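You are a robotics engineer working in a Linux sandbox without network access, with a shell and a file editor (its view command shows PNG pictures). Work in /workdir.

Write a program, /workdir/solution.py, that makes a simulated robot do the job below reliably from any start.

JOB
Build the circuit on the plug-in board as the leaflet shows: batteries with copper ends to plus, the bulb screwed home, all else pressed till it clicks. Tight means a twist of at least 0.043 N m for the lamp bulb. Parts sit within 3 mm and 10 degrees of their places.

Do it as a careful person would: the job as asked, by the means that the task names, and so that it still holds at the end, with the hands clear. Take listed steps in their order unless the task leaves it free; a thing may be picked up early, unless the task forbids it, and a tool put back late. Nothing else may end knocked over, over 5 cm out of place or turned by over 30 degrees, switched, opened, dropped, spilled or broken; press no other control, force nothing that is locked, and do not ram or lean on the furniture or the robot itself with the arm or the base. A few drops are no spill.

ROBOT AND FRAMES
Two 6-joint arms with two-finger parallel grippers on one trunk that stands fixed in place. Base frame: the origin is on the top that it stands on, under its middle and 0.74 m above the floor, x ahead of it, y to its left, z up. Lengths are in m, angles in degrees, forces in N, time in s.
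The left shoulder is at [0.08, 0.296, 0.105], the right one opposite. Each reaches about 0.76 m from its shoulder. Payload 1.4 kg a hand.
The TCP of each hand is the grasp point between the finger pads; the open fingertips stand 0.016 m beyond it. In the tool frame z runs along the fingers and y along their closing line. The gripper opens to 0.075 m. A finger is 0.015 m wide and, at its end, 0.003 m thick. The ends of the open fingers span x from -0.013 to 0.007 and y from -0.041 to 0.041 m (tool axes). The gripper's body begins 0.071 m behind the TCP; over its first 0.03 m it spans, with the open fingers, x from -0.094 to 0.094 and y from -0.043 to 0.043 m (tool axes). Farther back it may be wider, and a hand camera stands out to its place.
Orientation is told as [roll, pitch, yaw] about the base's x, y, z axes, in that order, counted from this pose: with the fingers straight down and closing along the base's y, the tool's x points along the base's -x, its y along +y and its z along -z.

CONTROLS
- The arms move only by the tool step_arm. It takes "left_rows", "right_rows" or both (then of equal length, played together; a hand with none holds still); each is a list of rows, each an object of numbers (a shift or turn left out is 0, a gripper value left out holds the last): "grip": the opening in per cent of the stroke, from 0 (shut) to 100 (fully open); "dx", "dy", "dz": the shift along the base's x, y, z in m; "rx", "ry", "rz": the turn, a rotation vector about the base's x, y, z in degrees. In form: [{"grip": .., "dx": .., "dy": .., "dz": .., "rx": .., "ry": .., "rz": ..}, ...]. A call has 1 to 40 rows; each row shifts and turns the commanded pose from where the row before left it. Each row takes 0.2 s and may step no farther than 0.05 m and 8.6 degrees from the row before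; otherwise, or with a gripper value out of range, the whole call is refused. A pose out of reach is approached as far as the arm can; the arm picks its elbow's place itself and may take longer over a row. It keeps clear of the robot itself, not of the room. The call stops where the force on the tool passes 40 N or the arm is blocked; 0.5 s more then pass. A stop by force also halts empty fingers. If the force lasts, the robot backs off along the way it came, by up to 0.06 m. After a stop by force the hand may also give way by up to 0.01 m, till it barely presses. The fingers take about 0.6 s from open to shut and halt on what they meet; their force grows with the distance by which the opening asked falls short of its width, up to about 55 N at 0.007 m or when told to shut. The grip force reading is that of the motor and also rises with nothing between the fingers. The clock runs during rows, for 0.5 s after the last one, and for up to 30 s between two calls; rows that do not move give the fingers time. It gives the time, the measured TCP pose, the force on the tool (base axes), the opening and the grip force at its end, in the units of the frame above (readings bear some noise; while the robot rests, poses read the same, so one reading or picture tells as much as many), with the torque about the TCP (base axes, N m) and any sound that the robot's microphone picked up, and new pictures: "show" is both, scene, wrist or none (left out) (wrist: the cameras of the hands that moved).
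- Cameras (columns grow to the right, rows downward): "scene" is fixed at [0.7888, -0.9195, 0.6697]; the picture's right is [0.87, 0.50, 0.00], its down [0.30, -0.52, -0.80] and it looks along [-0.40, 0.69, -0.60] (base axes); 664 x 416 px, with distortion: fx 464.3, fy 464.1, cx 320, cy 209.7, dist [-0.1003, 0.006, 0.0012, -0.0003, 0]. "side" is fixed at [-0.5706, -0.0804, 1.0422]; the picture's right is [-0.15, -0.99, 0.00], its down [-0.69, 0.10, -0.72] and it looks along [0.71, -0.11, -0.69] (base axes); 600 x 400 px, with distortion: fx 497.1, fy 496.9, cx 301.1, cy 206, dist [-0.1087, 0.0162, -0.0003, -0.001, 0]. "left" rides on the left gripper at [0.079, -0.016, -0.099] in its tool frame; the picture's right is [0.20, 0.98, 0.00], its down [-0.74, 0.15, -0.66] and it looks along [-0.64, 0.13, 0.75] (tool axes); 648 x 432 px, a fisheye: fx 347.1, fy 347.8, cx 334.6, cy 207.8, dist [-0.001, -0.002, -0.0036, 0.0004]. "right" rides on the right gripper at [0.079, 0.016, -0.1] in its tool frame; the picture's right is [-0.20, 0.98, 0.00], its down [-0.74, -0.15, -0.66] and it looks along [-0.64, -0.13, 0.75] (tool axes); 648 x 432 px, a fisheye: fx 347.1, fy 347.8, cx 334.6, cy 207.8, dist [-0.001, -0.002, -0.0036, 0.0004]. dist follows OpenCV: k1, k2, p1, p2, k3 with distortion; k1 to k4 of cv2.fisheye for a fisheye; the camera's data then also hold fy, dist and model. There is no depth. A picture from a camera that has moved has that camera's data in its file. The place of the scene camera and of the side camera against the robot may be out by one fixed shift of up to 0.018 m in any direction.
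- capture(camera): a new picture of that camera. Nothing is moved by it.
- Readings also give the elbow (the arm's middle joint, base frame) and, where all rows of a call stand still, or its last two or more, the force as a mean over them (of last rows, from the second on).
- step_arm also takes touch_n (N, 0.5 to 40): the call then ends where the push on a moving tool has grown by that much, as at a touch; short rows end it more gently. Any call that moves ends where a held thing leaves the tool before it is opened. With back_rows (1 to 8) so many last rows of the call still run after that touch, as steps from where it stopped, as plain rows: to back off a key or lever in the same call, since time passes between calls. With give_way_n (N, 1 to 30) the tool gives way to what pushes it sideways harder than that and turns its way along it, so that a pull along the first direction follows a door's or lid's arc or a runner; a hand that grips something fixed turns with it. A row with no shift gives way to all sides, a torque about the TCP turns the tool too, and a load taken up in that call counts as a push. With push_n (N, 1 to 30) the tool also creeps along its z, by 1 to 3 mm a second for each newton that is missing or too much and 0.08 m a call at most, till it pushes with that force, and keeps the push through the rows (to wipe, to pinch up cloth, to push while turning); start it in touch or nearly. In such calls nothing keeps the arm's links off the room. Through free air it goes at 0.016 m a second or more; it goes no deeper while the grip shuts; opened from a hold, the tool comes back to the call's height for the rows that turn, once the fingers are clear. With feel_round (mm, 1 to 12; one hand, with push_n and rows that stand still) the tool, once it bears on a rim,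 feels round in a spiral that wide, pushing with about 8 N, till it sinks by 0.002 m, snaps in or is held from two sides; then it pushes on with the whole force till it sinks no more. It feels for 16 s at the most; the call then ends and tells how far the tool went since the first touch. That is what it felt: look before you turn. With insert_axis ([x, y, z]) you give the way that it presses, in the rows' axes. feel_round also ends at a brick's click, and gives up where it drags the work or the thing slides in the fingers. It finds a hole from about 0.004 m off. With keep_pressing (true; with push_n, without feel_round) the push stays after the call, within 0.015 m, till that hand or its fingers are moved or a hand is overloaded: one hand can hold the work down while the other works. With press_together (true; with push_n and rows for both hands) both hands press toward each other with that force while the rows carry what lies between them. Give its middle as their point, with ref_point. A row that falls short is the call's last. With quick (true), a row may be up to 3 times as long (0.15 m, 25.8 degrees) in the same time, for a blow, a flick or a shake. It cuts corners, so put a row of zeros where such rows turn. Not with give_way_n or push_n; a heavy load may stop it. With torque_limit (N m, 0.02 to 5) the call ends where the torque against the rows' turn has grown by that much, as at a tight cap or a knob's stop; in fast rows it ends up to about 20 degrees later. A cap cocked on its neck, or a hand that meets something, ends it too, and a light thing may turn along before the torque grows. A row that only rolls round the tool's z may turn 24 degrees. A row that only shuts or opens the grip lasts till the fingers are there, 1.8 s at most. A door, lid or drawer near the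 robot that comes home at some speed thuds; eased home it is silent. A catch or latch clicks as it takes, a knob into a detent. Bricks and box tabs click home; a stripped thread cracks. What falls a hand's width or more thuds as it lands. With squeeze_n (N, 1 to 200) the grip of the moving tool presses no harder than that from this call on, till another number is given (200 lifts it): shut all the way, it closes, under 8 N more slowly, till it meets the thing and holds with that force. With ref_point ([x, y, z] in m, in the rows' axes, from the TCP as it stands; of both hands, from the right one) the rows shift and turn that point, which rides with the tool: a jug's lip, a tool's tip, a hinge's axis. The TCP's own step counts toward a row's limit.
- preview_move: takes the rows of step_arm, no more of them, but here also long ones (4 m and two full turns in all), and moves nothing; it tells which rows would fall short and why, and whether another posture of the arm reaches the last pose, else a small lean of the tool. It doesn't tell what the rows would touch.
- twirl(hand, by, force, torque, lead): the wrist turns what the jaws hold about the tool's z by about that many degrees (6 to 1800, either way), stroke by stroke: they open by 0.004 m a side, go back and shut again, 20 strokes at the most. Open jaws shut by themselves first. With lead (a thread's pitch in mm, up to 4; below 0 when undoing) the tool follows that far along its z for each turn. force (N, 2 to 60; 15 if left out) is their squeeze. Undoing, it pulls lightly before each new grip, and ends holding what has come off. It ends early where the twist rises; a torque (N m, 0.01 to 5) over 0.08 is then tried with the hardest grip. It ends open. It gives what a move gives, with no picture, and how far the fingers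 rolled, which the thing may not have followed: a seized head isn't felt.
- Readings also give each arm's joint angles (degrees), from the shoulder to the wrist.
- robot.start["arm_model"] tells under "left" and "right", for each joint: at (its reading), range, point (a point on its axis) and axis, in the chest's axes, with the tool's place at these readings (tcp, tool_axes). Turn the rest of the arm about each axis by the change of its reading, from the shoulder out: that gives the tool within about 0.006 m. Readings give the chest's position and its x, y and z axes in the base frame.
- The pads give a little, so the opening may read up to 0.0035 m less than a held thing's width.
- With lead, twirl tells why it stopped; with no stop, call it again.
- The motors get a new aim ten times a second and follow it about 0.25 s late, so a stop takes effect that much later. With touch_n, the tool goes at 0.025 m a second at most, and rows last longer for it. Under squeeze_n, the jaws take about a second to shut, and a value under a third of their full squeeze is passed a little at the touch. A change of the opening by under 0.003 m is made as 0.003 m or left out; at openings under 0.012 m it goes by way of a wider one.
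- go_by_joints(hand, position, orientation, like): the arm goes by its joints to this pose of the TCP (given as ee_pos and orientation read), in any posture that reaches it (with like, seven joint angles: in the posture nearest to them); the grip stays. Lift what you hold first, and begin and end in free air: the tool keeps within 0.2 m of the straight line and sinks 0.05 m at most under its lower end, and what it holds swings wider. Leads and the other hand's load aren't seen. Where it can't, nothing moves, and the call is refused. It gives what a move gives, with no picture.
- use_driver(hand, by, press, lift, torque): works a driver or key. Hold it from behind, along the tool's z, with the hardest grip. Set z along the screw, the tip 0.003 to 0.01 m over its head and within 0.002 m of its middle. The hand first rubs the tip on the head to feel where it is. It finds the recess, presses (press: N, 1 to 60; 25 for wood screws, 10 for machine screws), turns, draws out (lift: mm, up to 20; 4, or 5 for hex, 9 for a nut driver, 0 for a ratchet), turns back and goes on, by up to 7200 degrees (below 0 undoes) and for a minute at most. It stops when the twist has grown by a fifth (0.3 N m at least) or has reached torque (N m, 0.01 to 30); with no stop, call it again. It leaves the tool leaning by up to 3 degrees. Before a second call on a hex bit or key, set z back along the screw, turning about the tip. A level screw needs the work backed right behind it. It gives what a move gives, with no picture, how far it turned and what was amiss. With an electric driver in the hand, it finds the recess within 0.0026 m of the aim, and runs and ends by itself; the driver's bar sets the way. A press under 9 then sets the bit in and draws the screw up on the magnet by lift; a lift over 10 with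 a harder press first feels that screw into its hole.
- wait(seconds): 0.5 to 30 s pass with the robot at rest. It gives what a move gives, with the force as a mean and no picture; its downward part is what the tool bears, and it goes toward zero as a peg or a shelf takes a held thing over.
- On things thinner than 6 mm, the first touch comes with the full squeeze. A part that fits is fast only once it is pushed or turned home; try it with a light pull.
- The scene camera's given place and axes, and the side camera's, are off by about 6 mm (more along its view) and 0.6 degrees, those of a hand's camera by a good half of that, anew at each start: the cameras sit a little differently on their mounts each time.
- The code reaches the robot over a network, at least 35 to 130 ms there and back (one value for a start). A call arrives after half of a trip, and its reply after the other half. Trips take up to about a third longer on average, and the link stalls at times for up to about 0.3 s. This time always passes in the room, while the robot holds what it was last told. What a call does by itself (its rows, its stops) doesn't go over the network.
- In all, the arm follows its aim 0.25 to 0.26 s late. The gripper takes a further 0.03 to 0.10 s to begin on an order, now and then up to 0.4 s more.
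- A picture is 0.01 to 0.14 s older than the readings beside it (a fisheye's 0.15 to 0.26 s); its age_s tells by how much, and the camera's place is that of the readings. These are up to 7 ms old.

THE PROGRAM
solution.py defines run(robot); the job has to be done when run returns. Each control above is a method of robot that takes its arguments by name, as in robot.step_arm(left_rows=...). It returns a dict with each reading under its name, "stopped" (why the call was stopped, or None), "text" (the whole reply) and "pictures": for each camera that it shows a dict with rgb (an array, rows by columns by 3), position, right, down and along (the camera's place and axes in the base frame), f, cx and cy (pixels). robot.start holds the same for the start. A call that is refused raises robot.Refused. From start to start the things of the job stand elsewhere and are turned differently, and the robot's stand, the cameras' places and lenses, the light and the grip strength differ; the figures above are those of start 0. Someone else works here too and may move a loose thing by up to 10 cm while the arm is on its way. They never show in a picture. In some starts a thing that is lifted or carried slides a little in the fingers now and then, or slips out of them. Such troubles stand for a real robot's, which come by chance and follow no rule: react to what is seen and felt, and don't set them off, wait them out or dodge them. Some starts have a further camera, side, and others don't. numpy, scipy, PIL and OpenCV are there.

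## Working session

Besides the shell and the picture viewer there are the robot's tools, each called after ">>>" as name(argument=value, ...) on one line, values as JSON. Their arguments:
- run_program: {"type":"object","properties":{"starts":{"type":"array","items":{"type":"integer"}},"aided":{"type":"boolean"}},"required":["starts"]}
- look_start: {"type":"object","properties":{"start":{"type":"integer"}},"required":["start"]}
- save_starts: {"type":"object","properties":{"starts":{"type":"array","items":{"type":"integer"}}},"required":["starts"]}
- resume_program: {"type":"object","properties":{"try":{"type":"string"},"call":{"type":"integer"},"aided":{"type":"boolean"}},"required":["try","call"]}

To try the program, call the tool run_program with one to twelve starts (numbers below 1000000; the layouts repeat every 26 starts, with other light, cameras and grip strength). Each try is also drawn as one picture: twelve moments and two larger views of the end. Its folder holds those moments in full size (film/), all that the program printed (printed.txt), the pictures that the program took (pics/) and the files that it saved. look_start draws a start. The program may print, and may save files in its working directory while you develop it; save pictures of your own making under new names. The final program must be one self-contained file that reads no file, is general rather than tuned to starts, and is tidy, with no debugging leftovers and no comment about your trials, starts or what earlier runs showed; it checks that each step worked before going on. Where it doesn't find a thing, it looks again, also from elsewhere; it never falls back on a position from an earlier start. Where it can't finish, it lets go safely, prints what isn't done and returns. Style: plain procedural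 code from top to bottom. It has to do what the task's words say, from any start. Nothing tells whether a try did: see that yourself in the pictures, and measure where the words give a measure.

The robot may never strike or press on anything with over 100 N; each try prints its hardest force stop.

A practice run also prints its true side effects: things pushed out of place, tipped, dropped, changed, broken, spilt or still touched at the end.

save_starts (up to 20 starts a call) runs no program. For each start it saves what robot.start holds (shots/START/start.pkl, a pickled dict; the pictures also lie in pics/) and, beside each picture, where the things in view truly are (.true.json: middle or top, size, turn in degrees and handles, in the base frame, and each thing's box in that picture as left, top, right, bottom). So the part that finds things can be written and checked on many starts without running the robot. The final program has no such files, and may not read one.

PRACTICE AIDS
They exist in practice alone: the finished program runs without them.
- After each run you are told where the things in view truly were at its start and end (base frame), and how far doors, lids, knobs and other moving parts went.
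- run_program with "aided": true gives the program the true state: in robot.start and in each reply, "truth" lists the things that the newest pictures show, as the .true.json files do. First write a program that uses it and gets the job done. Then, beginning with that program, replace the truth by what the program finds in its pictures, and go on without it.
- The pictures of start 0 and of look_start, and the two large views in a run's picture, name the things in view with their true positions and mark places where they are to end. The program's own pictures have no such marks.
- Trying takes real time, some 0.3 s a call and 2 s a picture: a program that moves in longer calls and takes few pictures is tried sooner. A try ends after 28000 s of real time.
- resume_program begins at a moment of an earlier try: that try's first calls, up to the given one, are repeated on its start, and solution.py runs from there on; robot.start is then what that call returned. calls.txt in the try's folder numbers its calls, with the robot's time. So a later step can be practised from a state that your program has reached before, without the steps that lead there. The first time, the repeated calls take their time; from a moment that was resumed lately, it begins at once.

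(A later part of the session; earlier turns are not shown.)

```bash
cd /workdir/dev; cat p5_*.py
```

```text
# ---------------------------------------------------------------- what is known of the robot and the table

# Doubts about an arm: joint offsets (deg), lean of its foot (rad), camera mount (m, rad), sag (deg per m of lever).
ARM_DOUBT = np.r_[1, 2, 2, 2, 3, 3, 0.02, 0.02, spread(3, 3, 3, 0.4, 0.4, 0.4), 2, 2, 4, 4]
MAST = [rod(110, 0, 110, "hand"), rod(60, 0, 900, "hand")]
OTHER_ARM = [box(100, 110, -110, 310, "hand")], [box(350, 100, -40, 110, "hand", x=125)], [box(200, 140, -250, 20, "hand")]


def new_thing(job, kind, pose, base=None):
    """A thing whose pose is counted from its base, which is another thing, an arm's tool or None for the table."""
    job.things.append(SimpleNamespace(kind=kind, pose=pose, base=base, origin=(pose, base), sure=False, seated=False,
                                      home=False, presses=0, failed=[], due=None))
    return job.things[-1]


def forget(job, thing):
    job.things = [other for other in job.things if other is not thing]


def lose(job, part, reason):
    """Notes that a part has to be looked for, and gives the trouble to raise."""
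    put(part, place(part), None)
    part.seated = part.home = False
    forget(job, part)
    job.lost.append(part)
    return Trouble(f"the {part.kind} {reason}")


def place(thing):
    return thing.pose if thing.base is None else place(thing.base) @ thing.pose


def put(thing, pose, base):
    thing.pose, thing.base = pose if base is None else inverse(place(base)) @ pose, base


def family(job, thing):
    return [thing] + [member for child in job.things if child.base is thing for member in family(job, child)]


def group(job, thing):
    """A thing and all that it carries, as (offset, shape)."""
    return [(inverse(place(thing)) @ place(member), SHAPES[member.kind]) for member in family(job, thing)]


def scene(job, without=()):
    return [(place(thing), SHAPES[thing.kind]) for thing in job.things if not any(thing is other for other in without)]


def corners_of(kind, pose):
    return carry(pose, np.vstack([part.corners for part in SHAPES[kind]]))


def overlaps(job, kind, pose, without=()):
    """Tells whether a thing at this pose would have its middle in a known thing."""
    middle = np.array([carry(pose, SHAPES[kind][0].middle)])
    solids = [(at, shape) for at, shape in scene(job, without) if shape is not SHAPES["leaflet"]]
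    return bool(solids) and distances(faces_of(solids), middle)[0] < (0.025 if kind in SEATS else 0.002)


def held(job, arm):
    return [thing for thing in job.things if thing.base is arm]


def read_tool(reading, hand):
    pose = shift(*reading[hand + "_ee_pos"])
    pose[:3, :3] = Rotation.from_euler("xyz", reading[hand + "_orientation"], degrees=True).as_matrix()
    return pose @ FINGERS_DOWN


def foot_lean(hand, errors):
    return shift(*arm_foot(hand)) @ from_vector([0, 0, 0, errors[6], errors[7], 0]) @ shift(*-arm_foot(hand))


def joint_errors(hand, q, errors):
    """By how much the joints truly stand off their readings."""
    *joints, tool = arm_frames(hand, q)
    weight = carry(tool, (-0.03, 0, -0.1))
    axes = [joint[:3, 1] for joint in joints[:3]] + [joints[3][:3, 2] * SIDE[hand]]
    levers = [axis[1] * (weight - joint[:3, 3])[0] - axis[0] * (weight - joint[:3, 3])[1]
              for axis, joint in zip(axes, joints)]
    return errors[:6] + np.r_[0, errors[14:] * levers, 0]


def true_tool(hand, q, errors):
    return foot_lean(hand, errors) @ tool_pose(hand, q + joint_errors(hand, q, errors))


def posture(arm, pose, margin=3.0):
    """The joint readings at which the tool truly has this pose; None if it is out of reach."""
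    q = joint_angles(arm.hand, inverse(foot_lean(arm.hand, arm.errors)) @ pose)
    if q is None:
        return None
    q = q - joint_errors(arm.hand, q - arm.errors[:6], arm.errors)
    return q if (q > JOINT_LOW + margin).all() and (q < JOINT_HIGH - margin).all() and q[2] > 26 + margin else None


def take_reading(job, reading):
    for arm in job.arms.values():
        arm.read = read_tool(reading, arm.hand)
        arm.q = joint_angles(arm.hand, arm.read)
        if arm.q is None:
            arm.q = np.delete(reading[arm.hand + "_joint angles"], 2)
        arm.pose, arm.gap = true_tool(arm.hand, arm.q, arm.errors), reading[arm.hand + "_finger_gap"]
    job.reading = reading
    return reading


def new_job(robot):
    job = SimpleNamespace(robot=robot, things=[], lost=[], arms={}, landmarks=0, sounds="",
                          cameras={name: given_pose(picture) for name, picture in robot.start["pictures"].items()
                                   if name not in SIDE})
    for hand in SIDE:
        mount = inverse(read_tool(robot.start, hand)) @ given_pose(robot.start["pictures"][hand])
        job.arms[hand] = SimpleNamespace(hand=hand, base=None, errors=np.zeros(len(ARM_DOUBT)), mount=mount,
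                                         gains=None, sightings=[])
    take_reading(job, robot.start)
    for arm in job.arms.values():
        arm.aim = arm.q
    return job


# ---------------------------------------------------------------- keeping clear

def line_of(start, end, count, radius):
    return np.c_[np.linspace(start, end, count), np.full(count, radius)]


# Balls (x, y, z, radius) that cover one finger, and the rest of the hand, in the tool's frame.
FINGER_BALLS = np.vstack([line_of((5, 1, 14.5), (5, 3, -10), 8, 1.5), line_of((-3, 1, 14.5), (-19, 3, -10), 8, 1.5),
                          line_of((0, 2, 4), (-6, 4, -10), 4, 2.5), line_of((3, 5, -15), (0, 17, -51), 7, 5),
                          line_of((-19, 5, -15), (-41, 17, -51), 7, 5), line_of((-4, 15, -64), (-84, 15, -64), 6, 13)]) / 1000
FINGERTIPS = np.flatnonzero(np.tile(FINGER_BALLS[:, 2], 2) > 0)
HAND_BALLS = np.vstack([line_of((-44, -45, -92), (-44, 45, -92), 4, 26), line_of((-44, 0, -112), (-44, 0, -166), 3, 42),
                        line_of((0, 0, -115), (70, 0, -105), 5, 12), line_of((80, -14, -103), (80, 14, -103), 2, 14)]) / 1000


def balls(arm, q, gap, load=()):
    """Centres and radii of balls that cover the hand, its load of (offset, shape) and the forearm."""
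    frames = arm_frames(arm.hand, q + joint_errors(arm.hand, q, arm.errors))
    _, elbow, forearm, wrist, tool = foot_lean(arm.hand, arm.errors) @ np.array(frames)
    finger = FINGER_BALLS + (0, gap / 2, 0, 0)
    hand = np.vstack([finger, finger * (1, -1, 1, 1), HAND_BALLS] +
                     [np.c_[carry(offset, part.corners[::4]), np.zeros(len(part.corners[::4]))]
                      for offset, shape in load for part in shape])
    hand[:, :3] = carry(tool, hand[:, :3])
    return hand, np.vstack([line_of(elbow[:3, 3], forearm[:3, 3], 5, 0.06), [*wrist[:3, 3], 0.055]]), elbow[:3, 3]


def faces_of(solids):
    """The faces of a list of (pose, shape), and the index of the first face of each solid."""
    planes = [part.planes @ inverse(pose) for pose, shape in solids for part in shape if not part.printed]
    return np.vstack(planes), np.cumsum([0] + [len(faces) for faces in planes[:-1]])


def obstacles(job, arm, without=()):
    """The faces of all that this arm must not touch."""
    other = job.arms["left" if arm.hand == "right" else "right"]
    solids = scene(job, [*without, *held(job, arm)]) + [(np.eye(4), MAST)]
    shoulder, elbow, *_ = arm_frames(other.hand, other.q)
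    return faces_of([*solids, *zip((shoulder, elbow, other.pose), OTHER_ARM)])


def distances(walls, points):
    planes, firsts = walls
    return np.maximum.reduceat(points @ planes[:, :3].T + planes[:, 3], firsts, axis=1).min(1)


def rooms(walls, arm, q, gap, load=(), grace=0.0):
    """The room round the whole arm, and round the hand's body alone; the fingertips are given some grace."""
    hand, forearm, elbow = balls(arm, q, gap, load)
    hand[FINGERTIPS, 3] -= grace
    both, foot = np.vstack([hand, forearm]), arm_foot(arm.hand)
    room = np.minimum(distances(walls, both[:, :3]), both[:, 2]) - both[:, 3]
    own = np.vstack([np.linspace(foot * (1, 1, 0), foot, 4), np.linspace(foot, elbow, 8)])
    to_itself = min((np.linalg.norm(hand[:, None, :3] - own, axis=2).min(1) - hand[:, 3]).min() - 0.035,
                    np.linalg.norm(forearm[-1, :3] - foot) - 0.162,
                    (forearm[-1, :3] - foot) @ turn("z", -SIDE[arm.hand] * q[0])[:3, 0] - 0.04)
    return min(room.min(), to_itself), room[2 * len(FINGER_BALLS):][:len(HAND_BALLS)].min()


def clearance(walls, arm, q, gap, load=()):
    return rooms(walls, arm, q, gap, load)[0]


def route(job, arm, goal):
    """Postures by which the arm gets to the goal without coming closer to anything than it has to."""
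    walls, load = obstacles(job, arm), [(thing.pose, SHAPES[thing.kind]) for thing in held(job, arm)]
    ends = [(q, clearance(walls, arm, q, arm.gap, load)) for q in (arm.q, goal)]

    def free(a, b, berth):
        steps = np.linspace(a, b, int(abs(b - a).max() / 2.5) + 3)[1:-1]
        for q in steps[np.argsort(abs(np.linspace(-1, 1, len(steps))))]:
            wanted = min(berth, *(room - 0.002 + 0.0006 * abs(q - end).max() for end, room in ends))
            if clearance(walls, arm, q, arm.gap, load) < wanted:
                return False
        return True

    def raised(q, lift, fold):
        return np.clip(q - np.array([0, lift + fold, -1.3 * fold, 0.3 * fold, 0, 0]), JOINT_LOW + 4, JOINT_HIGH - 4)

    choices = [[]]
    for lift, fold in ((5, 0), (10, 0), (5, 10), (18, 0), (10, 20), (30, 0), (20, 35), (45, 10)):
        choices += [[raised((arm.q + goal) / 2, lift, fold)], [raised(arm.q, lift, fold), raised(goal, lift, fold)]]
    high = [np.r_[q[0], -25, 115, 60, 90, q[5]] for q in (arm.q, goal)]
    choices += [high, [raised(arm.q, 15, 5), *high, raised(goal, 15, 5)]]
    random = np.random.default_rng(0)
    for berth in (0.025, 0.014, 0.006):
        for path in ([arm.q, *vias, goal] for vias in choices):
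            if all(free(a, b, berth) for a, b in zip(path, path[1:])):
                return path[1:]
        trees = [[arm.q]], [[goal]]
        for _ in range(0 if berth > 0.02 else 250):
            q = arm.q + random.random() * (goal - arm.q) + random.normal((0, -5, 0, 0, 0, 0), (6, 15, 15, 15, 15, 30))
            q = np.clip(q, np.maximum(JOINT_LOW + 4, (-180, -45, 30, -90, 0, -180)), JOINT_HIGH - 4)
            for tree in trees:
                path = min(tree, key=lambda path: abs(path[-1] - q).max())
                tree += [path + [q]] if free(path[-1], q, berth) else []
            if trees[0][-1][-1] is trees[1][-1][-1]:
                return trees[0][-1][1:] + trees[1][-1][-2::-1]
    return None


# ---------------------------------------------------------------- moving

def rows_between(poses):
    steps = [difference(a, b) for a, b in zip(poses, poses[1:])]
    return [dict(zip(("dx", "dy", "dz", "rx", "ry", "rz"), map(float, np.r_[step[:3], np.degrees(step[3:])])))
            for step in steps]


def play(job, arm, rows, **options):
    """Runs rows, notes what is heard, and tells whether they ran to their end."""
    for first in range(0, len(rows), 40):
        reading = take_reading(job, job.robot.step_arm(**{arm.hand + "_rows": rows[first:first + 40]}, **options))
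        job.sounds += str(reading.get("heard") or "")
        if reading["stopped"]:
            arm.aim = arm.q
        for part in held(job, arm):
            if arm.gap < 0.006 or "left the tool" in str(reading["stopped"]):
                raise lose(job, part, "slipped out")
        if reading["stopped"]:
            return False
    return True


def move(job, arm, *postures, pace=0.012, touching=False, **options):
    """Moves straight in the joints through these postures, by so many m a row; tells whether nothing stopped it.

    The rows start from the arm's aim: where it is when free, which makes up for its lag, or where it would be
    if it weren't touching something.
    """
    poses, start = [tool_pose(arm.hand, arm.aim)], arm.aim
    for goal in postures:
        if goal is None:
            raise Trouble("a place is out of reach")
        for count in range(1, 200):
            leg = [tool_pose(arm.hand, q) for q in np.linspace(start, goal, count + 1)]
            if (np.max([apart(a, b) for a, b in zip(leg, leg[1:])], axis=0) < (pace, 8)).all():
                break
        poses, start = poses + leg[1:], goal
    arrived = play(job, arm, rows_between(poses) + [{}], **options)
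    arm.aim = start if arrived and touching else arm.q
    return arrived


def travel(job, arm, goal):
    """Takes the arm to a posture by a free way."""
    path = None if goal is None else route(job, arm, goal)
    if path is None:
        raise Trouble("there is no free way")
    if not move(job, arm, *path, pace=0.04) or abs(arm.q - goal).max() > 10:
        raise Trouble("the arm was stopped on its way")


def slide(job, arm, pose, **options):
    return move(job, arm, posture(arm, pose, -5.0), **options)


def open_to(job, arm, gap):
    play(job, arm, [{"grip": float(np.clip(100 * gap / STROKE, 0, 100))}])


def raised_posture(arm):
    """The arm drawn up over its foot, where it hides nothing and is in nobody's way."""
    return np.r_[arm.q[0], -15, 45, 80, 90, 0]


def bearing_of(arm, point):
    way = point[:2] - arm_foot(arm.hand)[:2]
    return np.degrees(np.arctan2(way[1], way[0]))
```

```bash
cd /workdir/dev; cat p6_*.py p7_*.py
```

```text
# ---------------------------------------------------------------- looking and calibrating

ROUGH, FAIR, CLOSE = spread(15, 15, 15, 4, 4, 6), spread(8, 8, 4, 1, 1, 4), spread(3, 3, 2, 0.5, 0.5, 2)
BACKLASH = spread(0.7, 0.7, 0.7, 0.2, 0.2, 0.2)


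def camera_mount(arm, errors):
    return arm.mount @ from_vector(errors[8:14])


def look(job, arm):
    picture = job.robot.capture(camera=arm.hand)["pictures"][arm.hand]
    return make_view(picture, arm.pose @ camera_mount(arm, arm.errors), hand_shapes(arm.pose, arm.gap), arm.gains,
                     bool(held(job, arm)))


def fixed_views(job):
    for name, pose in job.cameras.items():
        yield make_view(job.robot.capture(camera=name)["pictures"][name], pose)


def weights(information, floor):
    return np.linalg.cholesky(np.linalg.inv(4 * np.linalg.inv(information + 1e-2 * np.eye(6)) + np.diag(floor ** 2))).T


def level(pose):
    return shift(pose[0, 3], pose[1, 3]) @ turn("z", heading(pose))


def calibrate(job, arm):
    """Finds the errors of the arm with which all sightings of a landmark agree and lie flat on the table."""
    marks = {mark: level(true_tool(arm.hand, q, arm.errors) @ camera_mount(arm, arm.errors) @ seen)
             for mark, q, seen, _ in arm.sightings}
    size = len(ARM_DOUBT)

    def misses(unknowns):
        errors, moves = unknowns[:size] * ARM_DOUBT, dict(zip(marks, unknowns[size:].reshape(-1, 3)))
        mount = camera_mount(arm, errors)
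        out = [unknowns[:size]]
        for mark, q, seen, weight in arm.sightings:
            landmark = marks[mark] @ shift(*moves[mark][:2] / 100) @ turn("z", moves[mark][2])
            out.append(weight @ to_vector(inverse(landmark) @ true_tool(arm.hand, q, errors) @ mount @ seen))
        return np.concatenate(out)

    start = np.r_[arm.errors / ARM_DOUBT, np.zeros(3 * len(marks))]
    arm.errors = least_squares(misses, start, loss="soft_l1", f_scale=2, max_nfev=12, ftol=1e-4).x[:size] * ARM_DOUBT
    take_reading(job, job.reading)


def learn(job, arm, view, thing, found):
    """Adds a sighting of a thing that stands on the table to the arm's calibration."""
    seen = inverse(view.pose) @ found.pose
    arm.sightings.append((thing.mark, arm.q, seen, weights(found.information, BACKLASH)))
    calibrate(job, arm)
    view.pose, view.hand = arm.pose @ camera_mount(arm, arm.errors), hand_shapes(arm.pose, arm.gap)
    thing.pose = view.pose @ seen


def merit(found):
    return found.share * found.colour * np.sqrt(found.count)


def credible(found, colour=0.45):
    return found is not None and found.count > 45 and found.share > 0.45 and found.colour > colour


def refit(view, pose, members, doubt, others=(), span=0):
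    """Fits a group that is expected within so many pixels of a pose, and judges its colours too."""
    start = aligned(view, pose, members, others, span) if span else pose
    reaches = (16, 10, 6, 4, 3, 2) if doubt[5] > 0.1 and doubt[0] > 0.01 else (7, 5, 3, 2, 2) if view.fisheye else (4, 3, 2)
    found = fit(view, start, members, doubt, others, reaches)
    found.colour = colour_match(view, found.pose, members, others)
    return found


def detect(view, members, doubt, others=(), near=None, within=0.15, hints=()):
    """The best pose on the table for a group in this picture; None if it isn't there."""
    poses = [pose @ turn("z", yaw) for pose in candidates(view, members, 10, near, within) for yaw in (0, 180)]
    poses += [aligned(view, hint, members, others, 70) for hint in hints]
    found = max((refit(view, pose, members, doubt, others) for pose in poses), key=merit)
    return found if credible(found) else None


def stocked(kind):
    return [(np.eye(4), SHAPES[kind])] + [(shift(x / 1000, y / 1000, z / 1000), SHAPES[part])
                                          for part, x, y, z in SEATS[kind]]


def new_landmark(job, thing):
    """From here on, sightings of this thing aren't compared with the earlier ones."""
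    job.landmarks += 1
    thing.mark = job.landmarks


def vantages(job, arm, point, distances=(0.2, 0.25, 0.32, 0.36, 0.41)):
    """Free postures over all low things from which the hand's camera looks at a point, the best first."""
    walls, out = obstacles(job, arm), []
    for distance, tilt, side in product(distances, (0, 12, 25, 33, 40), range(-80, 81, 20)):
        tool = shift(*point) @ turn("z", bearing_of(arm, point) + side) @ turn("y", -tilt) @ FINGERS_DOWN
        tool = tool @ shift(*-(arm.mount[:3, 3] + distance * np.array([-0.42, 0, 0.91])))
        q = posture(arm, tool, 5.0)
        if q is not None and tool[2, 3] > 0.12 and clearance(walls, arm, q, arm.gap) > 0.02:
            out.append((tilt + abs(side) / 2 + 300 * abs(distance - distances[0]), q))
    return [q for _, q in sorted(out, key=lambda pair: pair[0])]


def views_from(job, arm, postures):
    for q in postures:
        try:
            travel(job, arm, q)
        except Trouble:
            continue
        yield look(job, arm)


def lookouts(job):
    """Pictures from close to each arm's foot, from where the arm points now toward the other arm."""
    for arm in reversed(job.arms.values()):
        rest, foot = raised_posture(arm), shift(*arm_foot(arm.hand)[:2], 0.15)
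        poses = [foot @ turn("z", -SIDE[arm.hand] * inward) @ shift(0.18) @ turn("y", -8) @ FINGERS_DOWN
                 for inward in np.arange(arm.q[0], 60, 20)]
        views = list(views_from(job, arm, [posture(arm, pose) for pose in poses]))
        travel(job, arm, rest)
        yield from views


def assume_leaflet(job, board):
    """Keeps the arm out of all the room behind the board till the leaflet has been seen."""
    job.things = [thing for thing in job.things if thing.kind != "leaflet"]
    for x in (-0.06, 0.06):
        new_thing(job, "leaflet", level(board) @ shift(x, 0.21))


def find_board(job, views):
    """Finds the board in any picture and then with the camera of the nearer hand; gives that arm."""
    for guess in filter(None, (detect(view, stocked("board"), ROUGH if view.fisheye else ON_TABLE) for view in views)):
        middle = guess.pose[:3, 3]
        arm = min(job.arms.values(), key=lambda arm: np.linalg.norm(middle - arm_foot(arm.hand)))
        hints = [level(guess.pose) @ turn("z", yaw + off) for yaw in (0, 180) for off in (-5, 0, 5)]
        assume_leaflet(job, max(hints[1::3], key=lambda hint: hint[:3, 1] @ (middle - arm_foot(arm.hand))))
        for view in views_from(job, arm, vantages(job, arm, middle, (0.27, 0.22, 0.32))[:4]):
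            found = detect(view, stocked("board"), ROUGH, hints=hints)
            if found and found.count > 400:
                job.board, arm.gains = new_thing(job, "board", found.pose), view.gains
                new_landmark(job, job.board)
                learn(job, arm, view, job.board, found)
                assume_leaflet(job, job.board.pose)
                return arm
        travel(job, arm, raised_posture(arm))
        job.things = []
    raise Trouble("the board can't be found")


def study_board(job, arm):
    """Calibrates the arm with pictures of the board from postures as different as can be; gives these pictures."""
    board, views, chosen = job.board, [], [arm.q]
    choices = np.array([q for x in (-0.07, 0.07) for y in (-0.04, 0.03)
                        for q in vantages(job, arm, carry(board.pose, (x, y, 0.02)), (0.22, 0.3))])
    for _ in range(12):
        novelty = np.linalg.norm((choices[:, None] - np.array(chosen)) * (2, 1, 1, 1, 1, 0.6), axis=2).min(1)
        chosen.append(choices[novelty.argmax()])
    for view in views_from(job, arm, chosen[1:]):
        found = refit(view, board.pose, group(job, board), ROUGH, span=60)
        if credible(found):
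            learn(job, arm, view, board, found)
            views.append((view, inverse(board.pose) @ view.pose))
        if len(views) >= 7:
            break
    for view, from_board in views:
        view.hand = [(board.pose @ from_board @ inverse(view.pose) @ pose, shape) for pose, shape in view.hand]
        view.pose = board.pose @ from_board
    return [view for view, _ in views]


def tie_cameras(job, views):
    """Shifts the fixed cameras so that they see the board where the hand's camera does."""
    for name, view in zip(job.cameras, views):
        found = detect(view, stocked("board"), ON_TABLE, near=job.board.pose[:3, 3], within=0.08)
        if found:
            seen = min((level(found.pose) @ turn("z", yaw) for yaw in (0, 180)), key=lambda pose: apart(pose, job.board.pose)[1])
            job.cameras[name] = view.pose = level(job.board.pose) @ inverse(seen) @ view.pose


def find_leaflet(job, views):
    """Finds the pose behind the board at which the lower edges of the leaflet part paper from other things best."""
    slope, pose = np.array([0, 0.574, 0.819]), level(job.board.pose) @ shift(y=0.265)
    edges = [(x, -0.096, 0) for x in np.linspace(-0.19, 0.19, 10)]
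    edges += [(0.21 * side, -0.096, 0) + slope * up for side in (-1, 1) for up in np.linspace(0.02, 0.14, 6)]
    inward = np.array([slope] * 10 + [(-side, 0, 0) for side in (-1, 1) for _ in range(6)])
    for step, reach in ((0.01, (20, 10, 10)), (0.003, (5, 5, 5))):
        poses = np.array([pose @ shift(i * step, j * step) @ turn("z", 300 * k * step)
                          for i, j, k in product(*(range(-count, count + 1) for count in reach))])
        pairs = np.stack([edges + step * inward, edges - step * inward], 1)
        points, score = np.einsum("pij,nkj->pnki", poses[:, :3, :3], pairs) + poses[:, None, None, :3, 3], 0
        for view in views:
            pixels = project(view, points)
            paper = sample(likeness(view.tone, "paper"), pixels)
            score += ((paper[..., 0] - paper[..., 1]) * in_picture(view, pixels).all(2)).sum(1)
        pose = poses[score.argmax()]
    job.things = [thing for thing in job.things if thing.kind != "leaflet"]
    new_thing(job, "leaflet", pose @ shift(y=-0.006))


def search_views(job, arm, near=None):
    """Ever more pictures: of a given place, from the fixed cameras, and of all the table within reach."""
    if near is not None:
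        yield from views_from(job, arm, vantages(job, arm, near, (0.3, 0.25, 0.2))[:1])
    travel(job, arm, raised_posture(arm))
    yield from list(fixed_views(job))
    foot, ahead = arm_foot(arm.hand) * (1, 1, 0), bearing_of(arm, job.board.pose[:3, 3])
    points = [foot + carry(turn("z", ahead + side), (radius, 0, 0.02))
              for radius in (0.25, 0.42, 0.6) for side in range(-75, 76, 25)]
    points.sort(key=lambda point: np.linalg.norm(point - (job.board.pose[:3, 3] if near is None else near)))
    for point in points:
        yield from views_from(job, arm, vantages(job, arm, point, (0.3, 0.25, 0.2))[:1])


def find_holders(job, arm, views):
    """Finds the holders, each with its parts in their seats, and makes sure of each from close by."""
    missing = [kind for kind in SEATS if SEATS[kind]]
    for view in chain(views, search_views(job, arm)):
        for kind in list(missing):
            found = detect(view, stocked(kind), FAIR if view.fisheye else ON_TABLE)
            if found and found.share > 0.55 and found.colour > 0.55 and not overlaps(job, kind, found.pose):
                holder = new_thing(job, kind, level(found.pose))
                for (offset, _), (part, *_) in zip(stocked(kind)[1:], SEATS[kind]):
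                    new_thing(job, part, offset, holder)
                if confirm(job, arm, holder):
                    missing.remove(kind)
                    continue
                for thing in family(job, holder):
                    forget(job, thing)
        if not missing:
            return
    raise Trouble(f"the {missing[0]} can't be found")


def survey(job):
    """Finds everything and calibrates the arm that is to work; gives that arm."""
    for arm in job.arms.values():
        move(job, arm, raised_posture(arm), pace=0.04)
    views = list(fixed_views(job))
    arm = find_board(job, chain(views, lookouts(job)))
    close_views = study_board(job, arm)
    tie_cameras(job, views)
    find_leaflet(job, close_views)
    find_holders(job, arm, views + close_views)
    return arm


# ---------------------------------------------------------------- keeping track of things

def root(thing):
    return thing if thing.base is None else root(thing.base)


def plain(found):
    return credible(found, 0.3) and found.share > 0.65


def follow(job, view, thing):
    """Corrects the pose of the board or a holder from a picture; gives the fit, or None if the thing isn't seen."""
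    members, others = group(job, thing), scene(job, family(job, thing))
    found = refit(view, thing.pose, members, CLOSE, others)
    if not plain(found):
        found = max(found, refit(view, thing.pose, members, FAIR, others, span=40), key=merit)
    if not plain(found):
        moved = detect(view, members, FAIR, others, near=thing.pose[:3, 3])
        if moved and merit(moved) > 1.15 * merit(found) and apart(moved.pose, thing.pose)[1] < 80:
            found = found if overlaps(job, thing.kind, moved.pose, family(job, thing)) else moved
    if not credible(found, 0.3):
        return None
    thing.pose = found.pose
    return found


def refit_part(job, view, part, frame, doubt, span=0):
    """Fits a part with a doubt that is told in the axes of another frame."""
    offset = inverse(frame) @ place(part)
    found = refit(view, frame, [(offset, SHAPES[part.kind])], doubt, scene(job, [part]), span)
    found.pose = found.pose @ offset
    return found


def confirm(job, arm, thing):
    """Looks at the board or a holder from close by, where it is thought to be; gives the picture if it is there."""
    postures = vantages(job, arm, thing.pose[:3, 3])
    for view in views_from(job, arm, postures[:1] + postures[3:4]):
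        found = follow(job, view, thing)
        if credible(found) and not overlaps(job, thing.kind, found.pose, family(job, thing)):
            new_landmark(job, thing)
            learn(job, arm, view, thing, found)
            for other in job.things:
                if other.kind in SEATS and other is not thing and in_picture(view, project(view, other.pose[:3, 3]), 40):
                    found = refit(view, other.pose, group(job, other), FAIR, scene(job, family(job, other)), span=20)
                    other.pose = found.pose if plain(found) else other.pose
            return view
    return None


def inspect(job, arm, thing):
    """Makes sure of where the board or a holder stands, and searches for it if need be; gives a close picture."""
    pose, close = thing.pose, confirm(job, arm, thing)
    for view in () if close else search_views(job, arm, pose[:3, 3]):
        found = detect(view, group(job, thing), FAIR if view.fisheye else ON_TABLE)
        if found and not overlaps(job, thing.kind, found.pose, family(job, thing)):
            thing.pose = level(found.pose)
            if close := confirm(job, arm, thing):
                break
            thing.pose = pose
    if not close:
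        raise Trouble(f"the {thing.kind} can't be found")
    thing.sure = True
    return close


# ---------------------------------------------------------------- choosing a grip

BLOCKS = ("switch", "lamp", "motor", "buzzer", "link")
PAD = 0.007  # the middle of the pads' touch lies so far beyond the TCP
DEEP = shift(0.003, 0, -0.004)  # a grip farther from the pads' edges, for a thing that may wander between them
BRUSH = 0.004  # open fingertips may be aimed so far into the top that a part lies on
BERTH = 0.015  # the room that the hand's body and its camera should have
HOPELESS = 260  # the cost from which a plan is given up
LEAD_IN = np.array([0.5, 0, 0, 0, 0.7, 0.7])  # joints that hardly turn come from one side, which takes up their play


def grips(kind):
    """Ways to hold a part: the tool's pose in the part's frame, the width held, the opening to come with, a cost."""
    tilts = range(-140, 141, 5)
    if kind in BLOCKS:
        spots = [(shift(z=0.0125) @ turn("z", yaw), 0.022, 0.038, 0) for yaw in (0, 180)]
        spots += [(shift(z=0.0125) @ turn("z", yaw), 0.05, 0.064, 25) for yaw in (90, 270)]
    elif kind == "battery":
        tilts = range(-60, 61, 5)
        spots = [(shift(x) @ turn("x", roll) @ turn("z", yaw) @ shift(z=0.004), 0.014, opening, cost + 1500 * abs(x))
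                 for x in (0, -0.005, 0.005) for roll in range(-70, 71, 5) for yaw in (0, 180)
                 for opening, cost in [(0.024, 0), (0.02, 15)][:1 + (abs(roll) > 35)]]
        spots += [(shift(z=0.003) @ turn("z", yaw), 0.0486, 0.062, 25) for yaw in (90, 270)]
    elif kind == "bulb":
        spots = [(shift(z=0.0253) @ turn("z", yaw), 0.0195, 0.036, 0) for yaw in range(0, 360, 15)]
    else:
        tilts = range(-80, 81, 5)
        spots = [(shift(z=0.0185) @ turn("z", yaw), 0.0147, 0.03, 0) for yaw in range(0, 360, 15)]
    tools = [turn("y", tilt) @ FINGERS_DOWN @ (DEEP if (kind, tilt) == ("bulb", 0) else shift(z=-PAD)) for tilt in tilts]
    return [SimpleNamespace(tool=spot @ tool, width=width, opening=opening, cost=cost)
            for spot, width, opening, cost in spots for tool in tools]


def likenesses(kind, pose):
    """All the poses in which a part is the same as in this one."""
    if kind in BLOCKS:
        return [pose, pose @ turn("z", 180)]
    return [pose @ turn("x" if kind == "battery" else "z", angle) for angle in range(0, 360, 10)]


def slant(tool):
    return np.degrees(np.arccos(np.clip(-tool[2, 2], -1, 1)))


def short_of(arm, tool, way, share):
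    """The posture so many times the way back from a pose."""
    q = posture(arm, shift(*(way * share)) @ tool, -2.0)
    return None if q is None else q + LEAD_IN * share


def approach(walls, arm, tool, opening, lift):
    """The way by which the open fingers best come to a pose that the tool can be lifted from, and its cost."""
    q, best = posture(arm, tool), None
    if q is None or posture(arm, shift(z=lift) @ tool, 0.0) is None:
        return None
    there = rooms(walls, arm, q, opening, grace=BRUSH)
    for back in (-tool[:3, 2], tool[:3, :3] @ (tool[2, :3] * (1, 0, 1))) if there[0] > 0.0005 else ():
        way = back * 0.03 / max(back[2], 0.5 * np.linalg.norm(back))
        postures = [short_of(arm, tool, way, share) for share in (0.3, 0.7, 1.4)]
        if any(other is None for other in postures):
            continue
        least, berth = np.min([there] + [rooms(walls, arm, other, opening, grace=BRUSH) for other in postures], axis=0)
        margin = np.minimum(np.array([q, *postures]) - JOINT_LOW, JOINT_HIGH - np.array([q, *postures])).min()
        cost = (slant(tool) + 2 * max(0, 6 - margin) + max(0, 42 - q[2]) + abs(q[5]) / 30
                + 5000 * max(0, 0.006 - least) + 4000 * max(0, BERTH - berth))
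        if least > 0.0005 and (best is None or cost < best.cost - 1):
            best = SimpleNamespace(way=way, cost=cost, berth=berth)
    return best


def plan_setting(walls, arm, tool, opening, goals, limit=HOPELESS):
    """Of several poses for a part that is held with the tool at this pose in its frame, the least awkward."""
    best = None
    for goal in sorted(goals, key=lambda goal: slant(goal @ tool)):
        if slant(goal @ tool) > min(65, limit):
            break
        setting = approach(walls, arm, goal @ tool, opening, 0.035)
        if setting and setting.cost < limit:
            best, setting.goal, limit = setting, goal, setting.cost
    return best


def plan_grip(job, arm, part, goals=()):
    """The least awkward grip with which a part can be taken and set down at one of these poses; None if there's none."""
    put(part, max(likenesses(part.kind, place(part)), key=lambda pose: round(pose[2, 2], 3)), part.base)
    walls, start, best, limit = obstacles(job, arm, [part]), place(part), None, HOPELESS
    for grip in sorted(grips(part.kind), key=lambda grip: slant(start @ grip.tool) + grip.cost):
        tool = start @ grip.tool
        if slant(tool) + grip.cost > min(100, limit):
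            break
        if any(distance < 0.004 and angle < 9 for distance, angle in (apart(tool, other) for other in part.failed)):
            continue
        taking = approach(walls, arm, tool, grip.opening, 0.012)
        cost, setting = limit if taking is None else grip.cost + taking.cost, taking
        if cost < limit and goals:
            setting = plan_setting(walls, arm, grip.tool, grip.opening, goals, 2 * (limit - cost))
            cost = limit if setting is None else cost + setting.cost / 2
        if cost < limit:
            grip.way, grip.berth, grip.cost = taking.way, min(taking.berth, setting.berth), cost
            best, limit = grip, cost
    return best


def best_plan(job, arm, parts, goals=()):
    """The best grip on any of these parts, or None, and that part."""
    plans = [(grip, part) for part in parts if (grip := plan_grip(job, arm, part, goals))]
    return min(plans, key=lambda plan: plan[0].cost, default=(None, parts[0]))


def cramped(kind, plan):
    """Tells whether a plan is missing, or is one for a battery that leaves the hand little room."""
    return plan is None or kind == "battery" and plan.berth < 0.01
```

```bash
cd /workdir/dev; cat p8_*.py p9a_*.py
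```

```text
# ---------------------------------------------------------------- taking a part and setting it down

FIRM, SLIPPED = spread(0.7, 1, 0.7, 0.1, 0.15, 0.1), spread(5, 1.5, 5, 0.3, 12, 0.3)
BALL_FIRM, BALL_SLIPPED = spread(1, 1, 1, 3, 3, 3), spread(2.5, 1, 2.5, 6, 12, 6)
LYING, SEATED = spread(4, 4, 2, 3, 3, 6), spread(0.5, 0.5, 2.5, 0.5, 0.5, 1)
RIM = {"battery": 0.013, "bulb": 0.010, "propeller": 0.009, **dict.fromkeys(BLOCKS, 0.012)}  # first touch over the seat
SQUEEZE = {"bulb": 15}
HOVER = np.array([0, 0, 0.018])
TRIALS = np.array([(0, 0), (0, 0), (1.3, 0), (-1.3, 0), (0, 0), (2.5, 0), (-2.5, 0), (0, 1.3), (0, -1.3), (3.7, 0),
                   (-3.7, 0)]) / 1000


def keep_in_sight(job, view, thing):
    """Follows the board or a holder; a move that is more than a correction calls for a new plan."""
    before = thing.pose
    if not follow(job, view, thing):
        thing.sure = False
        raise Trouble(f"the {thing.kind} isn't where it was")
    distance, angle = apart(before, thing.pose)
    if distance > 0.02 or angle > 8:
        thing.sure = False
        raise Trouble(f"the {thing.kind} has moved")


def absent(job, view, part, found):
    """Tells whether a picture leaves no doubt that a part isn't where it is thought to be."""
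    bare = see_through(view, [(place(part), SHAPES[part.kind])], scene(job, [part]))
    return bare > 0.6 and found.colour < 0.55 or found.count > 40 and found.share < 0.2 and found.colour < 0.12


def watch(job, arm, part):
    """Corrects the pose of a part that the hand is about to take, or has just let go of.

    Of a part in its seat only the height is corrected, so that the next grip sets it straight.
    """
    view = look(job, arm)
    if part.base is not None:
        keep_in_sight(job, view, root(part))
    doubt = SEATED if part.seated else LYING if part.base is None else CLOSE
    found = refit_part(job, view, part, shift(*place(part)[:3, 3]), doubt)
    if absent(job, view, part, found):
        raise lose(job, part, "isn't where it was")
    if doubt is not CLOSE and found.share > 0.38:
        rise = found.pose[2, 3] - place(part)[2, 3]
        put(part, shift(z=rise) @ place(part) if part.seated else found.pose, part.base)
    return found


def take(job, arm, part, grip):
    """Closes the fingers on a part."""
    def spot():
        return place(part) @ grip.tool

    open_to(job, arm, grip.opening)
    part.failed.append(spot())
    travel(job, arm, short_of(arm, spot(), grip.way, 1.4))
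    part.failed.pop()
    fits = [watch(job, arm, part)]
    move(job, arm, short_of(arm, spot(), grip.way, 0.7))
    fits.append(watch(job, arm, part))
    if part.seated and all(found.share < 0.35 and found.colour < 0.6 for found in fits):
        raise lose(job, part, "doesn't lie in its seat")
    q = posture(arm, spot(), -2.0)
    if q is None or rooms(obstacles(job, arm, [part]), arm, q, grip.opening)[1] < min(grip.berth, BERTH) - 0.008:
        raise Trouble(f"the {part.kind} needs another grip")
    move(job, arm, short_of(arm, spot(), grip.way, 0.35), q)
    if apart(spot(), arm.pose)[0] > 0.0025:
        slide(job, arm, spot())
    if apart(spot(), arm.pose)[0] < 0.01:
        play(job, arm, [{"grip": 0}, {}], squeeze_n=SQUEEZE.get(part.kind, 200))
    if not -0.004 < arm.gap - grip.width < 0.0004:
        part.failed.append(spot())
        empty, root(part).sure = arm.gap < 0.006, False
        let_go(job, arm, grip.opening, grip.way)
        if empty or part.base is None:
            raise lose(job, part, "has been missed")
        raise Trouble(f"the {part.kind} couldn't be gripped")
    miss = to_vector(inverse(spot()) @ arm.pose) * (1, 0, 1, 0, 1, 0)
    part.pose, part.base, part.grip = inverse(grip.tool @ from_vector(miss)), arm, grip
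    part.askew, part.trials = False, list(TRIALS)
    arm.aim = arm.q


def let_go(job, arm, opening, way):
    """Opens the fingers and draws them back."""
    for part in held(job, arm):
        put(part, place(part), None)
    open_to(job, arm, opening)
    arm.aim = arm.q
    postures = [q for share in (0.4, 0.8, 1.2) if (q := posture(arm, shift(*(way * share)) @ arm.pose, -2.0)) is not None]
    move(job, arm, *postures or [arm.q - (0, 4, 0, 0, 0, 0)])


def leave_in_seat(job, arm, part, seat):
    height = 0 if part.home else height_over(job, seat, place(part))
    pose = min(likenesses(part.kind, shift(z=height) @ seat), key=lambda pose: apart(job.board.pose @ pose, place(part))[1])
    part.pose, part.base = pose, job.board
    let_go(job, arm, part.grip.opening, part.grip.way)


def lift(job, arm):
    postures = [q for height in (0.012, 0.024, 0.036) if (q := posture(arm, shift(z=height) @ arm.pose, -2.0)) is not None]
    last = postures[-1] if postures else arm.q
    move(job, arm, *postures, last - (0, 3 - len(postures), 0, 0, 0, 0))


def see_in_hand(job, arm, view, part, wary):
    """The pose of the held part; one that has slid in the fingers calls for a new plan."""
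    def support(found):
        slid = carry(inverse(pad) @ found.pose @ inverse(known), (0, 0, PAD))
        return found.share ** 2 * found.count * (abs(slid[1]) < 0.003)

    pad, known = arm.pose @ shift(z=PAD), part.pose
    little, much = (BALL_FIRM, BALL_SLIPPED) if part.kind == "bulb" else (FIRM, SLIPPED)
    firm = slipped = refit_part(job, view, part, pad, little)
    for angle, span in product((0, -15, 15, -30, 30, -45, 45), (0, 30)) if firm.share < 0.45 or wary else ():
        part.pose = shift(z=PAD) @ turn("y", angle) @ shift(z=-PAD) @ known
        slipped = max(slipped, refit_part(job, view, part, pad, much, span), key=support)
    part.pose = known
    if slipped.share > 0.45 and support(slipped) > (1.4 if wary else 2) * support(firm) + 5:
        put(part, slipped.pose, arm)
        raise Trouble(f"the {part.kind} has slid in the fingers")
    if firm.count > 25 and firm.share < 0.25 and firm.colour < 0.5:
        part.askew = True
        raise Trouble(f"the {part.kind} isn't held as it should be")
    return firm.pose


def height_over(job, seat, pose):
    return (inverse(job.board.pose) @ pose)[2, 3] - seat[2, 3]


def insert(job, arm, part, goal):
    """Brings the held part over a pose on the board and lowers it till it has entered."""
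    rim, in_hand, aside = RIM[part.kind], part.pose, (0, 0)

    def entry():
        return shift(*aside) @ job.board.pose @ shift(z=rim) @ goal @ inverse(in_hand)

    def sight(wary=False):
        view = look(job, arm)
        keep_in_sight(job, view, job.board)
        return view, see_in_hand(job, arm, view, part, wary)

    travel(job, arm, short_of(arm, entry(), HOVER, 1.4))
    in_hand = inverse(arm.pose) @ sight()[1]
    while part.trials:
        aside = turn("z", heading(arm.pose))[:2, :2] @ part.trials.pop(0)
        move(job, arm, short_of(arm, entry(), HOVER, 0.6))
        in_hand = inverse(arm.pose) @ sight(len(part.trials) == 6)[1]
        for share in (0.35, 0.15):
            move(job, arm, short_of(arm, entry(), HOVER, share))
        job.sounds = ""
        move(job, arm, short_of(arm, entry(), HOVER, 0), posture(arm, shift(z=-0.009) @ entry(), -2.0), pace=0.004,
             touching=True)
        if height_over(job, goal, arm.pose @ in_hand) < rim - 0.003:
            part.pose, part.seated = in_hand, True
            return
        view, seen = sight()
        line = seen[:3, 3] - view.pose[:3, 3]
        if line[2] < -0.4 * np.linalg.norm(line):
            seen = shift(*(line * np.clip((rim - height_over(job, goal, seen)) / line[2], -0.04, 0.04))) @ seen
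        put(part, seen, arm)
        in_hand = part.pose
        move(job, arm, short_of(arm, entry(), HOVER, 1.2))
    part.askew = True
    raise Trouble(f"the {part.kind} doesn't enter its seat")


# ---------------------------------------------------------------- pressing and screwing home

STIFFNESS = np.array([80, 80, 80, 10, 10, 10])  # of the joints, in N m per rad
NOTCH = 7  # degrees between the postures of a stroke


def straining(arm, q, force):
    """How far past a posture the joints have to be aimed to press straight down with this force."""
    heights = np.array([carry(tool_pose(arm.hand, q + step), (0, 0, PAD))[2] for step in np.radians(1) * np.eye(7, 6)])
    return np.degrees(force * (heights[6] - heights[:6]) / np.radians(np.radians(1)) / STIFFNESS)


def press_home(job, arm, part, seat):
    """Presses the held part down ever harder till it clicks; tells whether it did."""
    home = posture(arm, shift(z=-height_over(job, seat, place(part))) @ arm.pose, -2.0)
    for force in (14, 22, 29, 35):
        if "snap" in job.sounds or home is None:
            break
        if not move(job, arm, home + straining(arm, home, force), pace=0.02, touching=True):
            break
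    slide(job, arm, shift(z=0.001) @ true_tool(arm.hand, arm.q if home is None else home, arm.errors), pace=0.03)
    put(part, shift(z=max(0.0, -height_over(job, seat, place(part)))) @ place(part), arm)
    return "snap" in job.sounds


def stroke(job, arm, bulb, tool, sink=0.0):
    """Postures that turn the tool clockwise round the seated bulb as far as it can go."""
    walls, postures = obstacles(job, arm, [bulb]), []
    axis = job.board.pose @ shift(*carry(inverse(job.board.pose) @ place(bulb), (0, 0, 0.025)))
    for angle in range(0, 240, NOTCH):
        q = posture(arm, axis @ turn("z", -angle) @ shift(z=-sink * (1 + angle / 800)) @ inverse(axis) @ tool, 0.0)
        if q is None or angle and (abs(q - postures[-1]).max() > 15 or clearance(walls, arm, q, bulb.grip.opening) < 0.002):
            break
        postures.append(q)
    return postures


def turning_grip(job, arm, bulb):
    """The upright grip on the seated bulb from which the longest stroke can be made."""
    walls, plans = obstacles(job, arm, [bulb]), []
    for grip in grips("bulb"):
        tool = place(bulb) @ grip.tool
        if slant(tool) < 3 and (taking := approach(walls, arm, tool, grip.opening, 0.012)):
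            grip.way, grip.berth, grip.cost = taking.way, taking.berth, -len(stroke(job, arm, bulb, tool))
            plans.append(grip)
    if not plans:
        raise Trouble("the bulb can't be gripped from above")
    return min(plans, key=lambda grip: grip.cost)


def twist(job, arm, bulb, leg):
    """Makes a stroke, so many notches at a time; gives the angle and whether the pads began to wander on the glass."""
    postures, middle = stroke(job, arm, bulb, arm.pose, 0.003), (0, 0, 0.025)
    start = carry(place(bulb), middle)
    for done in range(0, len(postures), leg):
        move(job, arm, *postures[done:done + leg], touching=True)
        if abs((carry(place(bulb), middle) - start) @ level(arm.pose)[:3, 0]) > 0.004:
            return NOTCH * done, True
    return NOTCH * len(postures), False


def screw_home(job, arm, bulb, seat):
    """Screws the held bulb in, stroke by stroke, till it sinks no more and the pads slip on it; tells whether it did."""
    record, turned, slips = [], 0, 0
    for _ in range(16):
        height = height_over(job, seat, place(bulb))
        low = bool(record) and height < 0.002
        stays = any(turned - angle > 350 and before - height < 0.0007 for angle, before in record[1:])
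        record.append((turned, height))
        angle, slipped = twist(job, arm, bulb, 2 if height < 0.0022 else 12)
        turned, slips = turned + angle, slips + (slipped and height < 0.001)
        if low and (stays or slips >= 2):
            return True
        leave_in_seat(job, arm, bulb, seat)
        take(job, arm, bulb, turning_grip(job, arm, bulb))
    return False


# ---------------------------------------------------------------- parts that have gone astray

ASTRAY = spread(12, 12, 3, 12, 12, 20)
ROLLS = {"battery": [0], "bulb": [77, 0], "propeller": [0, 30, 130, 180], **dict.fromkeys(BLOCKS, [0, 55, 90, 135, 180])}


def resting(kind, attitude, spot):
    """The pose in which a part that is turned like this rests on a spot."""
    corners = corners_of(kind, attitude)
    return shift(*spot - np.r_[(corners.min(0) + corners.max(0))[:2] / 2, corners[:, 2].min()]) @ attitude


def ground_under(job, point):
    top = np.array([point[0], point[1], 0.1])
    return max(0.0, 0.1 - cast(top, np.array([[0.0, 0, -1]]), scene(job))[0][0])


def patches(job, arm, view, kind, near):
    """Spots where the picture shows a part's colour that no known thing accounts for, the likeliest first."""
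    colour, eye = SHAPES[kind][0].colour, view.pose[:3, 3]
    pixels = np.stack(np.meshgrid(*(np.arange(side) for side in view.size)), -1)[::2, ::2]
    lines = sight_lines(view, pixels)
    distance, seen = cast(eye, lines, [*scene(job), *view.hand])
    distance = np.minimum(distance, eye[2] / np.maximum(-lines[:, 2], 1e-3))
    reachable = np.linalg.norm((eye + lines * distance[:, None] - arm_foot(arm.hand))[:, :2], axis=1) < 0.82
    alike = (likeness(TONES, colour) > 0.05) & ~np.isin(NAMES, ("table", "wood", "white")) | (np.array(NAMES) == "hand")
    known = cv2.dilate(np.uint8(alike[seen] | ~reachable).reshape(pixels.shape[:2]), np.ones((5, 5), np.uint8))
    odd = np.linalg.norm(view.tone - tone(cv2.medianBlur(np.uint8(view.rgb), 151 if view.fisheye else 41)), axis=2) > 0.025
    warm = view.tone[..., 2] > 0.012 if colour == "glass" else True
    mask = np.uint8((odd & warm & (likeness(view.tone, colour) > 0.1))[::2, ::2] & (known == 0))
    mask = cv2.morphologyEx(mask, cv2.MORPH_OPEN, np.ones((3, 3) if view.fisheye else (2, 2), np.uint8))
    _, _, statistics, middles = cv2.connectedComponentsWithStats(mask)
    usual, spots = np.prod(np.sort(np.ptp(SHAPES[kind][0].corners, axis=0))[1:]), []
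    for area, middle in zip(statistics[1:, cv2.CC_STAT_AREA], middles[1:]):
        ground = ground_under(job, on_level(view, 2 * middle, 0.03))
        point = on_level(view, 2 * middle, ground + 0.01)
        size = np.log(area * (2 * np.linalg.norm(point - eye) / view.focal[0]) ** 2 / usual)
        if -2 < size < 1.6:
            spots.append((abs(size) + 4 * np.linalg.norm((point - near)[:2]), point - (0, 0, 0.01)))
    return [spot for _, spot in sorted(spots, key=lambda pair: pair[0])]


def sighted(job, view, part, doubt):
    """The fit of a part near where it is thought to be, if the picture bears it out."""
    found = refit_part(job, view, part, shift(*corners_of(part.kind, place(part)).mean(0)), doubt)
    clear = found.count > 30 and found.share > 0.55 and found.colour > (0.3 if found.share > 0.7 else 0.55)
    return found if clear and not overlaps(job, part.kind, found.pose) else None


def explanations(job, view, part, spot, seat):
    """The poses near a spot that suit the picture, each with its base: lying in any way, or in the holder or seat."""
    attitudes = [turn("x", roll) for roll in ROLLS[part.kind]] + [turn("y", 90)] * (part.kind in BLOCKS)
    guesses = [(resting(part.kind, turn("z", yaw) @ attitude, spot), None, ASTRAY)
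               for attitude in attitudes for yaw in range(0, 360, 30)]
    guesses += [(shift(z=height) @ seat @ turn("z", yaw), job.board, SEATED) for height in (0.001, 0.005)
                for yaw in (range(0, 120, 10) if part.kind == "propeller" else [0])]
    for part.pose, part.base, doubt in guesses + [(*part.origin, CLOSE)]:
        if np.linalg.norm((place(part)[:3, 3] - spot)[:2]) < 0.04 and (found := sighted(job, view, part, doubt)):
            yield found, part.base


def identify(job, arm, part, spot, seat):
    """Looks at a spot from two sides; tells whether the part is there."""
    postures, fits, agreed = vantages(job, arm, spot)[:16], [], []
    for view in views_from(job, arm, postures[:1]):
        if in_picture(view, project(view, job.board.pose[:3, 3]), 60):
            follow(job, view, job.board)
        fits = [entry for point in patches(job, arm, view, part.kind, spot)[:2]
                for entry in explanations(job, view, part, point, seat)]
    postures.sort(key=lambda q: -apart(tool_pose(arm.hand, q) @ arm.mount, arm.read @ arm.mount)[0])
    for view in islice(views_from(job, arm, postures), 2 if fits else 0):
        for first, base in fits:
            put(part, first.pose, base)
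            if second := sighted(job, view, part, LYING):
                agreed.append(((merit(first) + merit(second)) * (1 if base is None else 1.2), second.pose, base))
        if agreed:
            put(part, *max(agreed, key=lambda entry: entry[0])[1:])
            part.seated = part.base is job.board
            return True
    return False


def find_part(job, arm, part, seat):
    near, visited = place(part)[:3, 3] * (1, 1, 0) + (0, 0, 0.02), []
    for view in search_views(job, arm, near):
        for spot in patches(job, arm, view, part.kind, near)[:4]:
            if all(np.linalg.norm(spot - other) > 0.015 for other in visited):
                visited.append(spot)
                if identify(job, arm, part, spot, seat):
                    job.things.append(part)
                    return
    put(part, shift(*near), None)
    raise Trouble(f"the {part.kind} can't be found")


def on_table(job, points):
    """How far points lie within the space between the things and the robot, where the table is sure to be."""
    corners = [corners_of(thing.kind, place(thing))[:, :2] for thing in job.things if thing.kind in SEATS]
    hull = ConvexHull(np.vstack(corners + [arm_foot(hand)[:2] for hand in SIDE])).equations
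    return -(points[:, :2] @ hull[:, :2].T + hull[:, 2]).max(1)


def free_spots(job, arm):
    """The roomiest bare spots of the table."""
    walls, points, spots = obstacles(job, arm), np.pad(TABLE[::3, ::3].reshape(-1, 2), ((0, 0), (0, 1))), []
    room = np.min([distances(walls, points + (0, 0, z)) for z in (0.005, 0.07, 0.14)], axis=0)
    inside = 0.045 + on_table(job, points)
    radius = np.linalg.norm((points - arm_foot(arm.hand))[:, :2], axis=1)
    score = np.minimum(room, 0.1) - 0.3 * np.maximum(abs(radius - 0.32) - 0.08, 0) - (np.minimum(room, inside) < 0.04)
    while len(spots) < 5 and (not spots or score.max() > -0.5):
        spots.append(points[score.argmax()])
        score[np.linalg.norm(points - spots[-1], axis=1) < 0.07] = -2
    return spots


def set_down(job, arm, part, goals=()):
    """Lays the held part on the table in one of these poses, or else as nearly at rest as may be."""
    walls, tool = obstacles(job, arm), inverse(part.pose)
    anyhow = ([resting(part.kind, turn("z", yaw) @ pose @ tool @ turn("y", angle) @ part.pose, spot)
               for yaw in range(0, 360, 20) for pose in likenesses(part.kind, turn("x", roll)) for angle in {lean, -lean}]
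              for lean, roll, spot in product((0, 12, 25, 45), ROLLS[part.kind][:2], free_spots(job, arm)))
    settings = (plan_setting(walls, arm, tool, part.grip.opening, choices) for choices in chain([goals], anyhow))
    setting = next(filter(None, settings), None)
    if setting is None:
        raise Trouble(f"there is no place for the {part.kind}")
    travel(job, arm, short_of(arm, setting.goal @ tool, HOVER, 1.8))
    move(job, arm, short_of(arm, setting.goal @ tool, HOVER, 0.6))
    slide(job, arm, shift(z=-0.002) @ setting.goal @ tool, pace=0.004)
    let_go(job, arm, part.grip.opening, setting.way)
    lose(job, part, "has been laid down")


def stations(job, arm, part, goals):
    """Poses on the table for a part, first those from which it is most easily brought to one of the goals."""
    pose, base, rated = part.pose, part.base, []
    roll = {"battery": 0, "bulb": 77, "propeller": 0}.get(part.kind, 90)
    for spot, yaw in product(free_spots(job, arm), range(0, 360, 20)):
        station = resting(part.kind, turn("z", yaw) @ turn("x", roll), spot)
        put(part, station, None)
        grip = plan_grip(job, arm, part, goals)
        rated.append((grip.cost if grip else 999, station))
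    part.pose, part.base = pose, base
    return [station for _, station in sorted(rated, key=lambda pair: pair[0])]


def turn_over(job, arm, part, goals):
    """Lays a part that can't be taken straight to its seat on a free spot, in a pose that is closer to that."""
    for station in stations(job, arm, part, goals) if plan_grip(job, arm, part) else ():
        choices = likenesses(part.kind, station)
        if grip := plan_grip(job, arm, part, choices):
            take(job, arm, part, grip)
            lift(job, arm)
            return set_down(job, arm, part, choices)
    root(part).sure = False
    raise Trouble(f"the {part.kind} can't be gripped")
```

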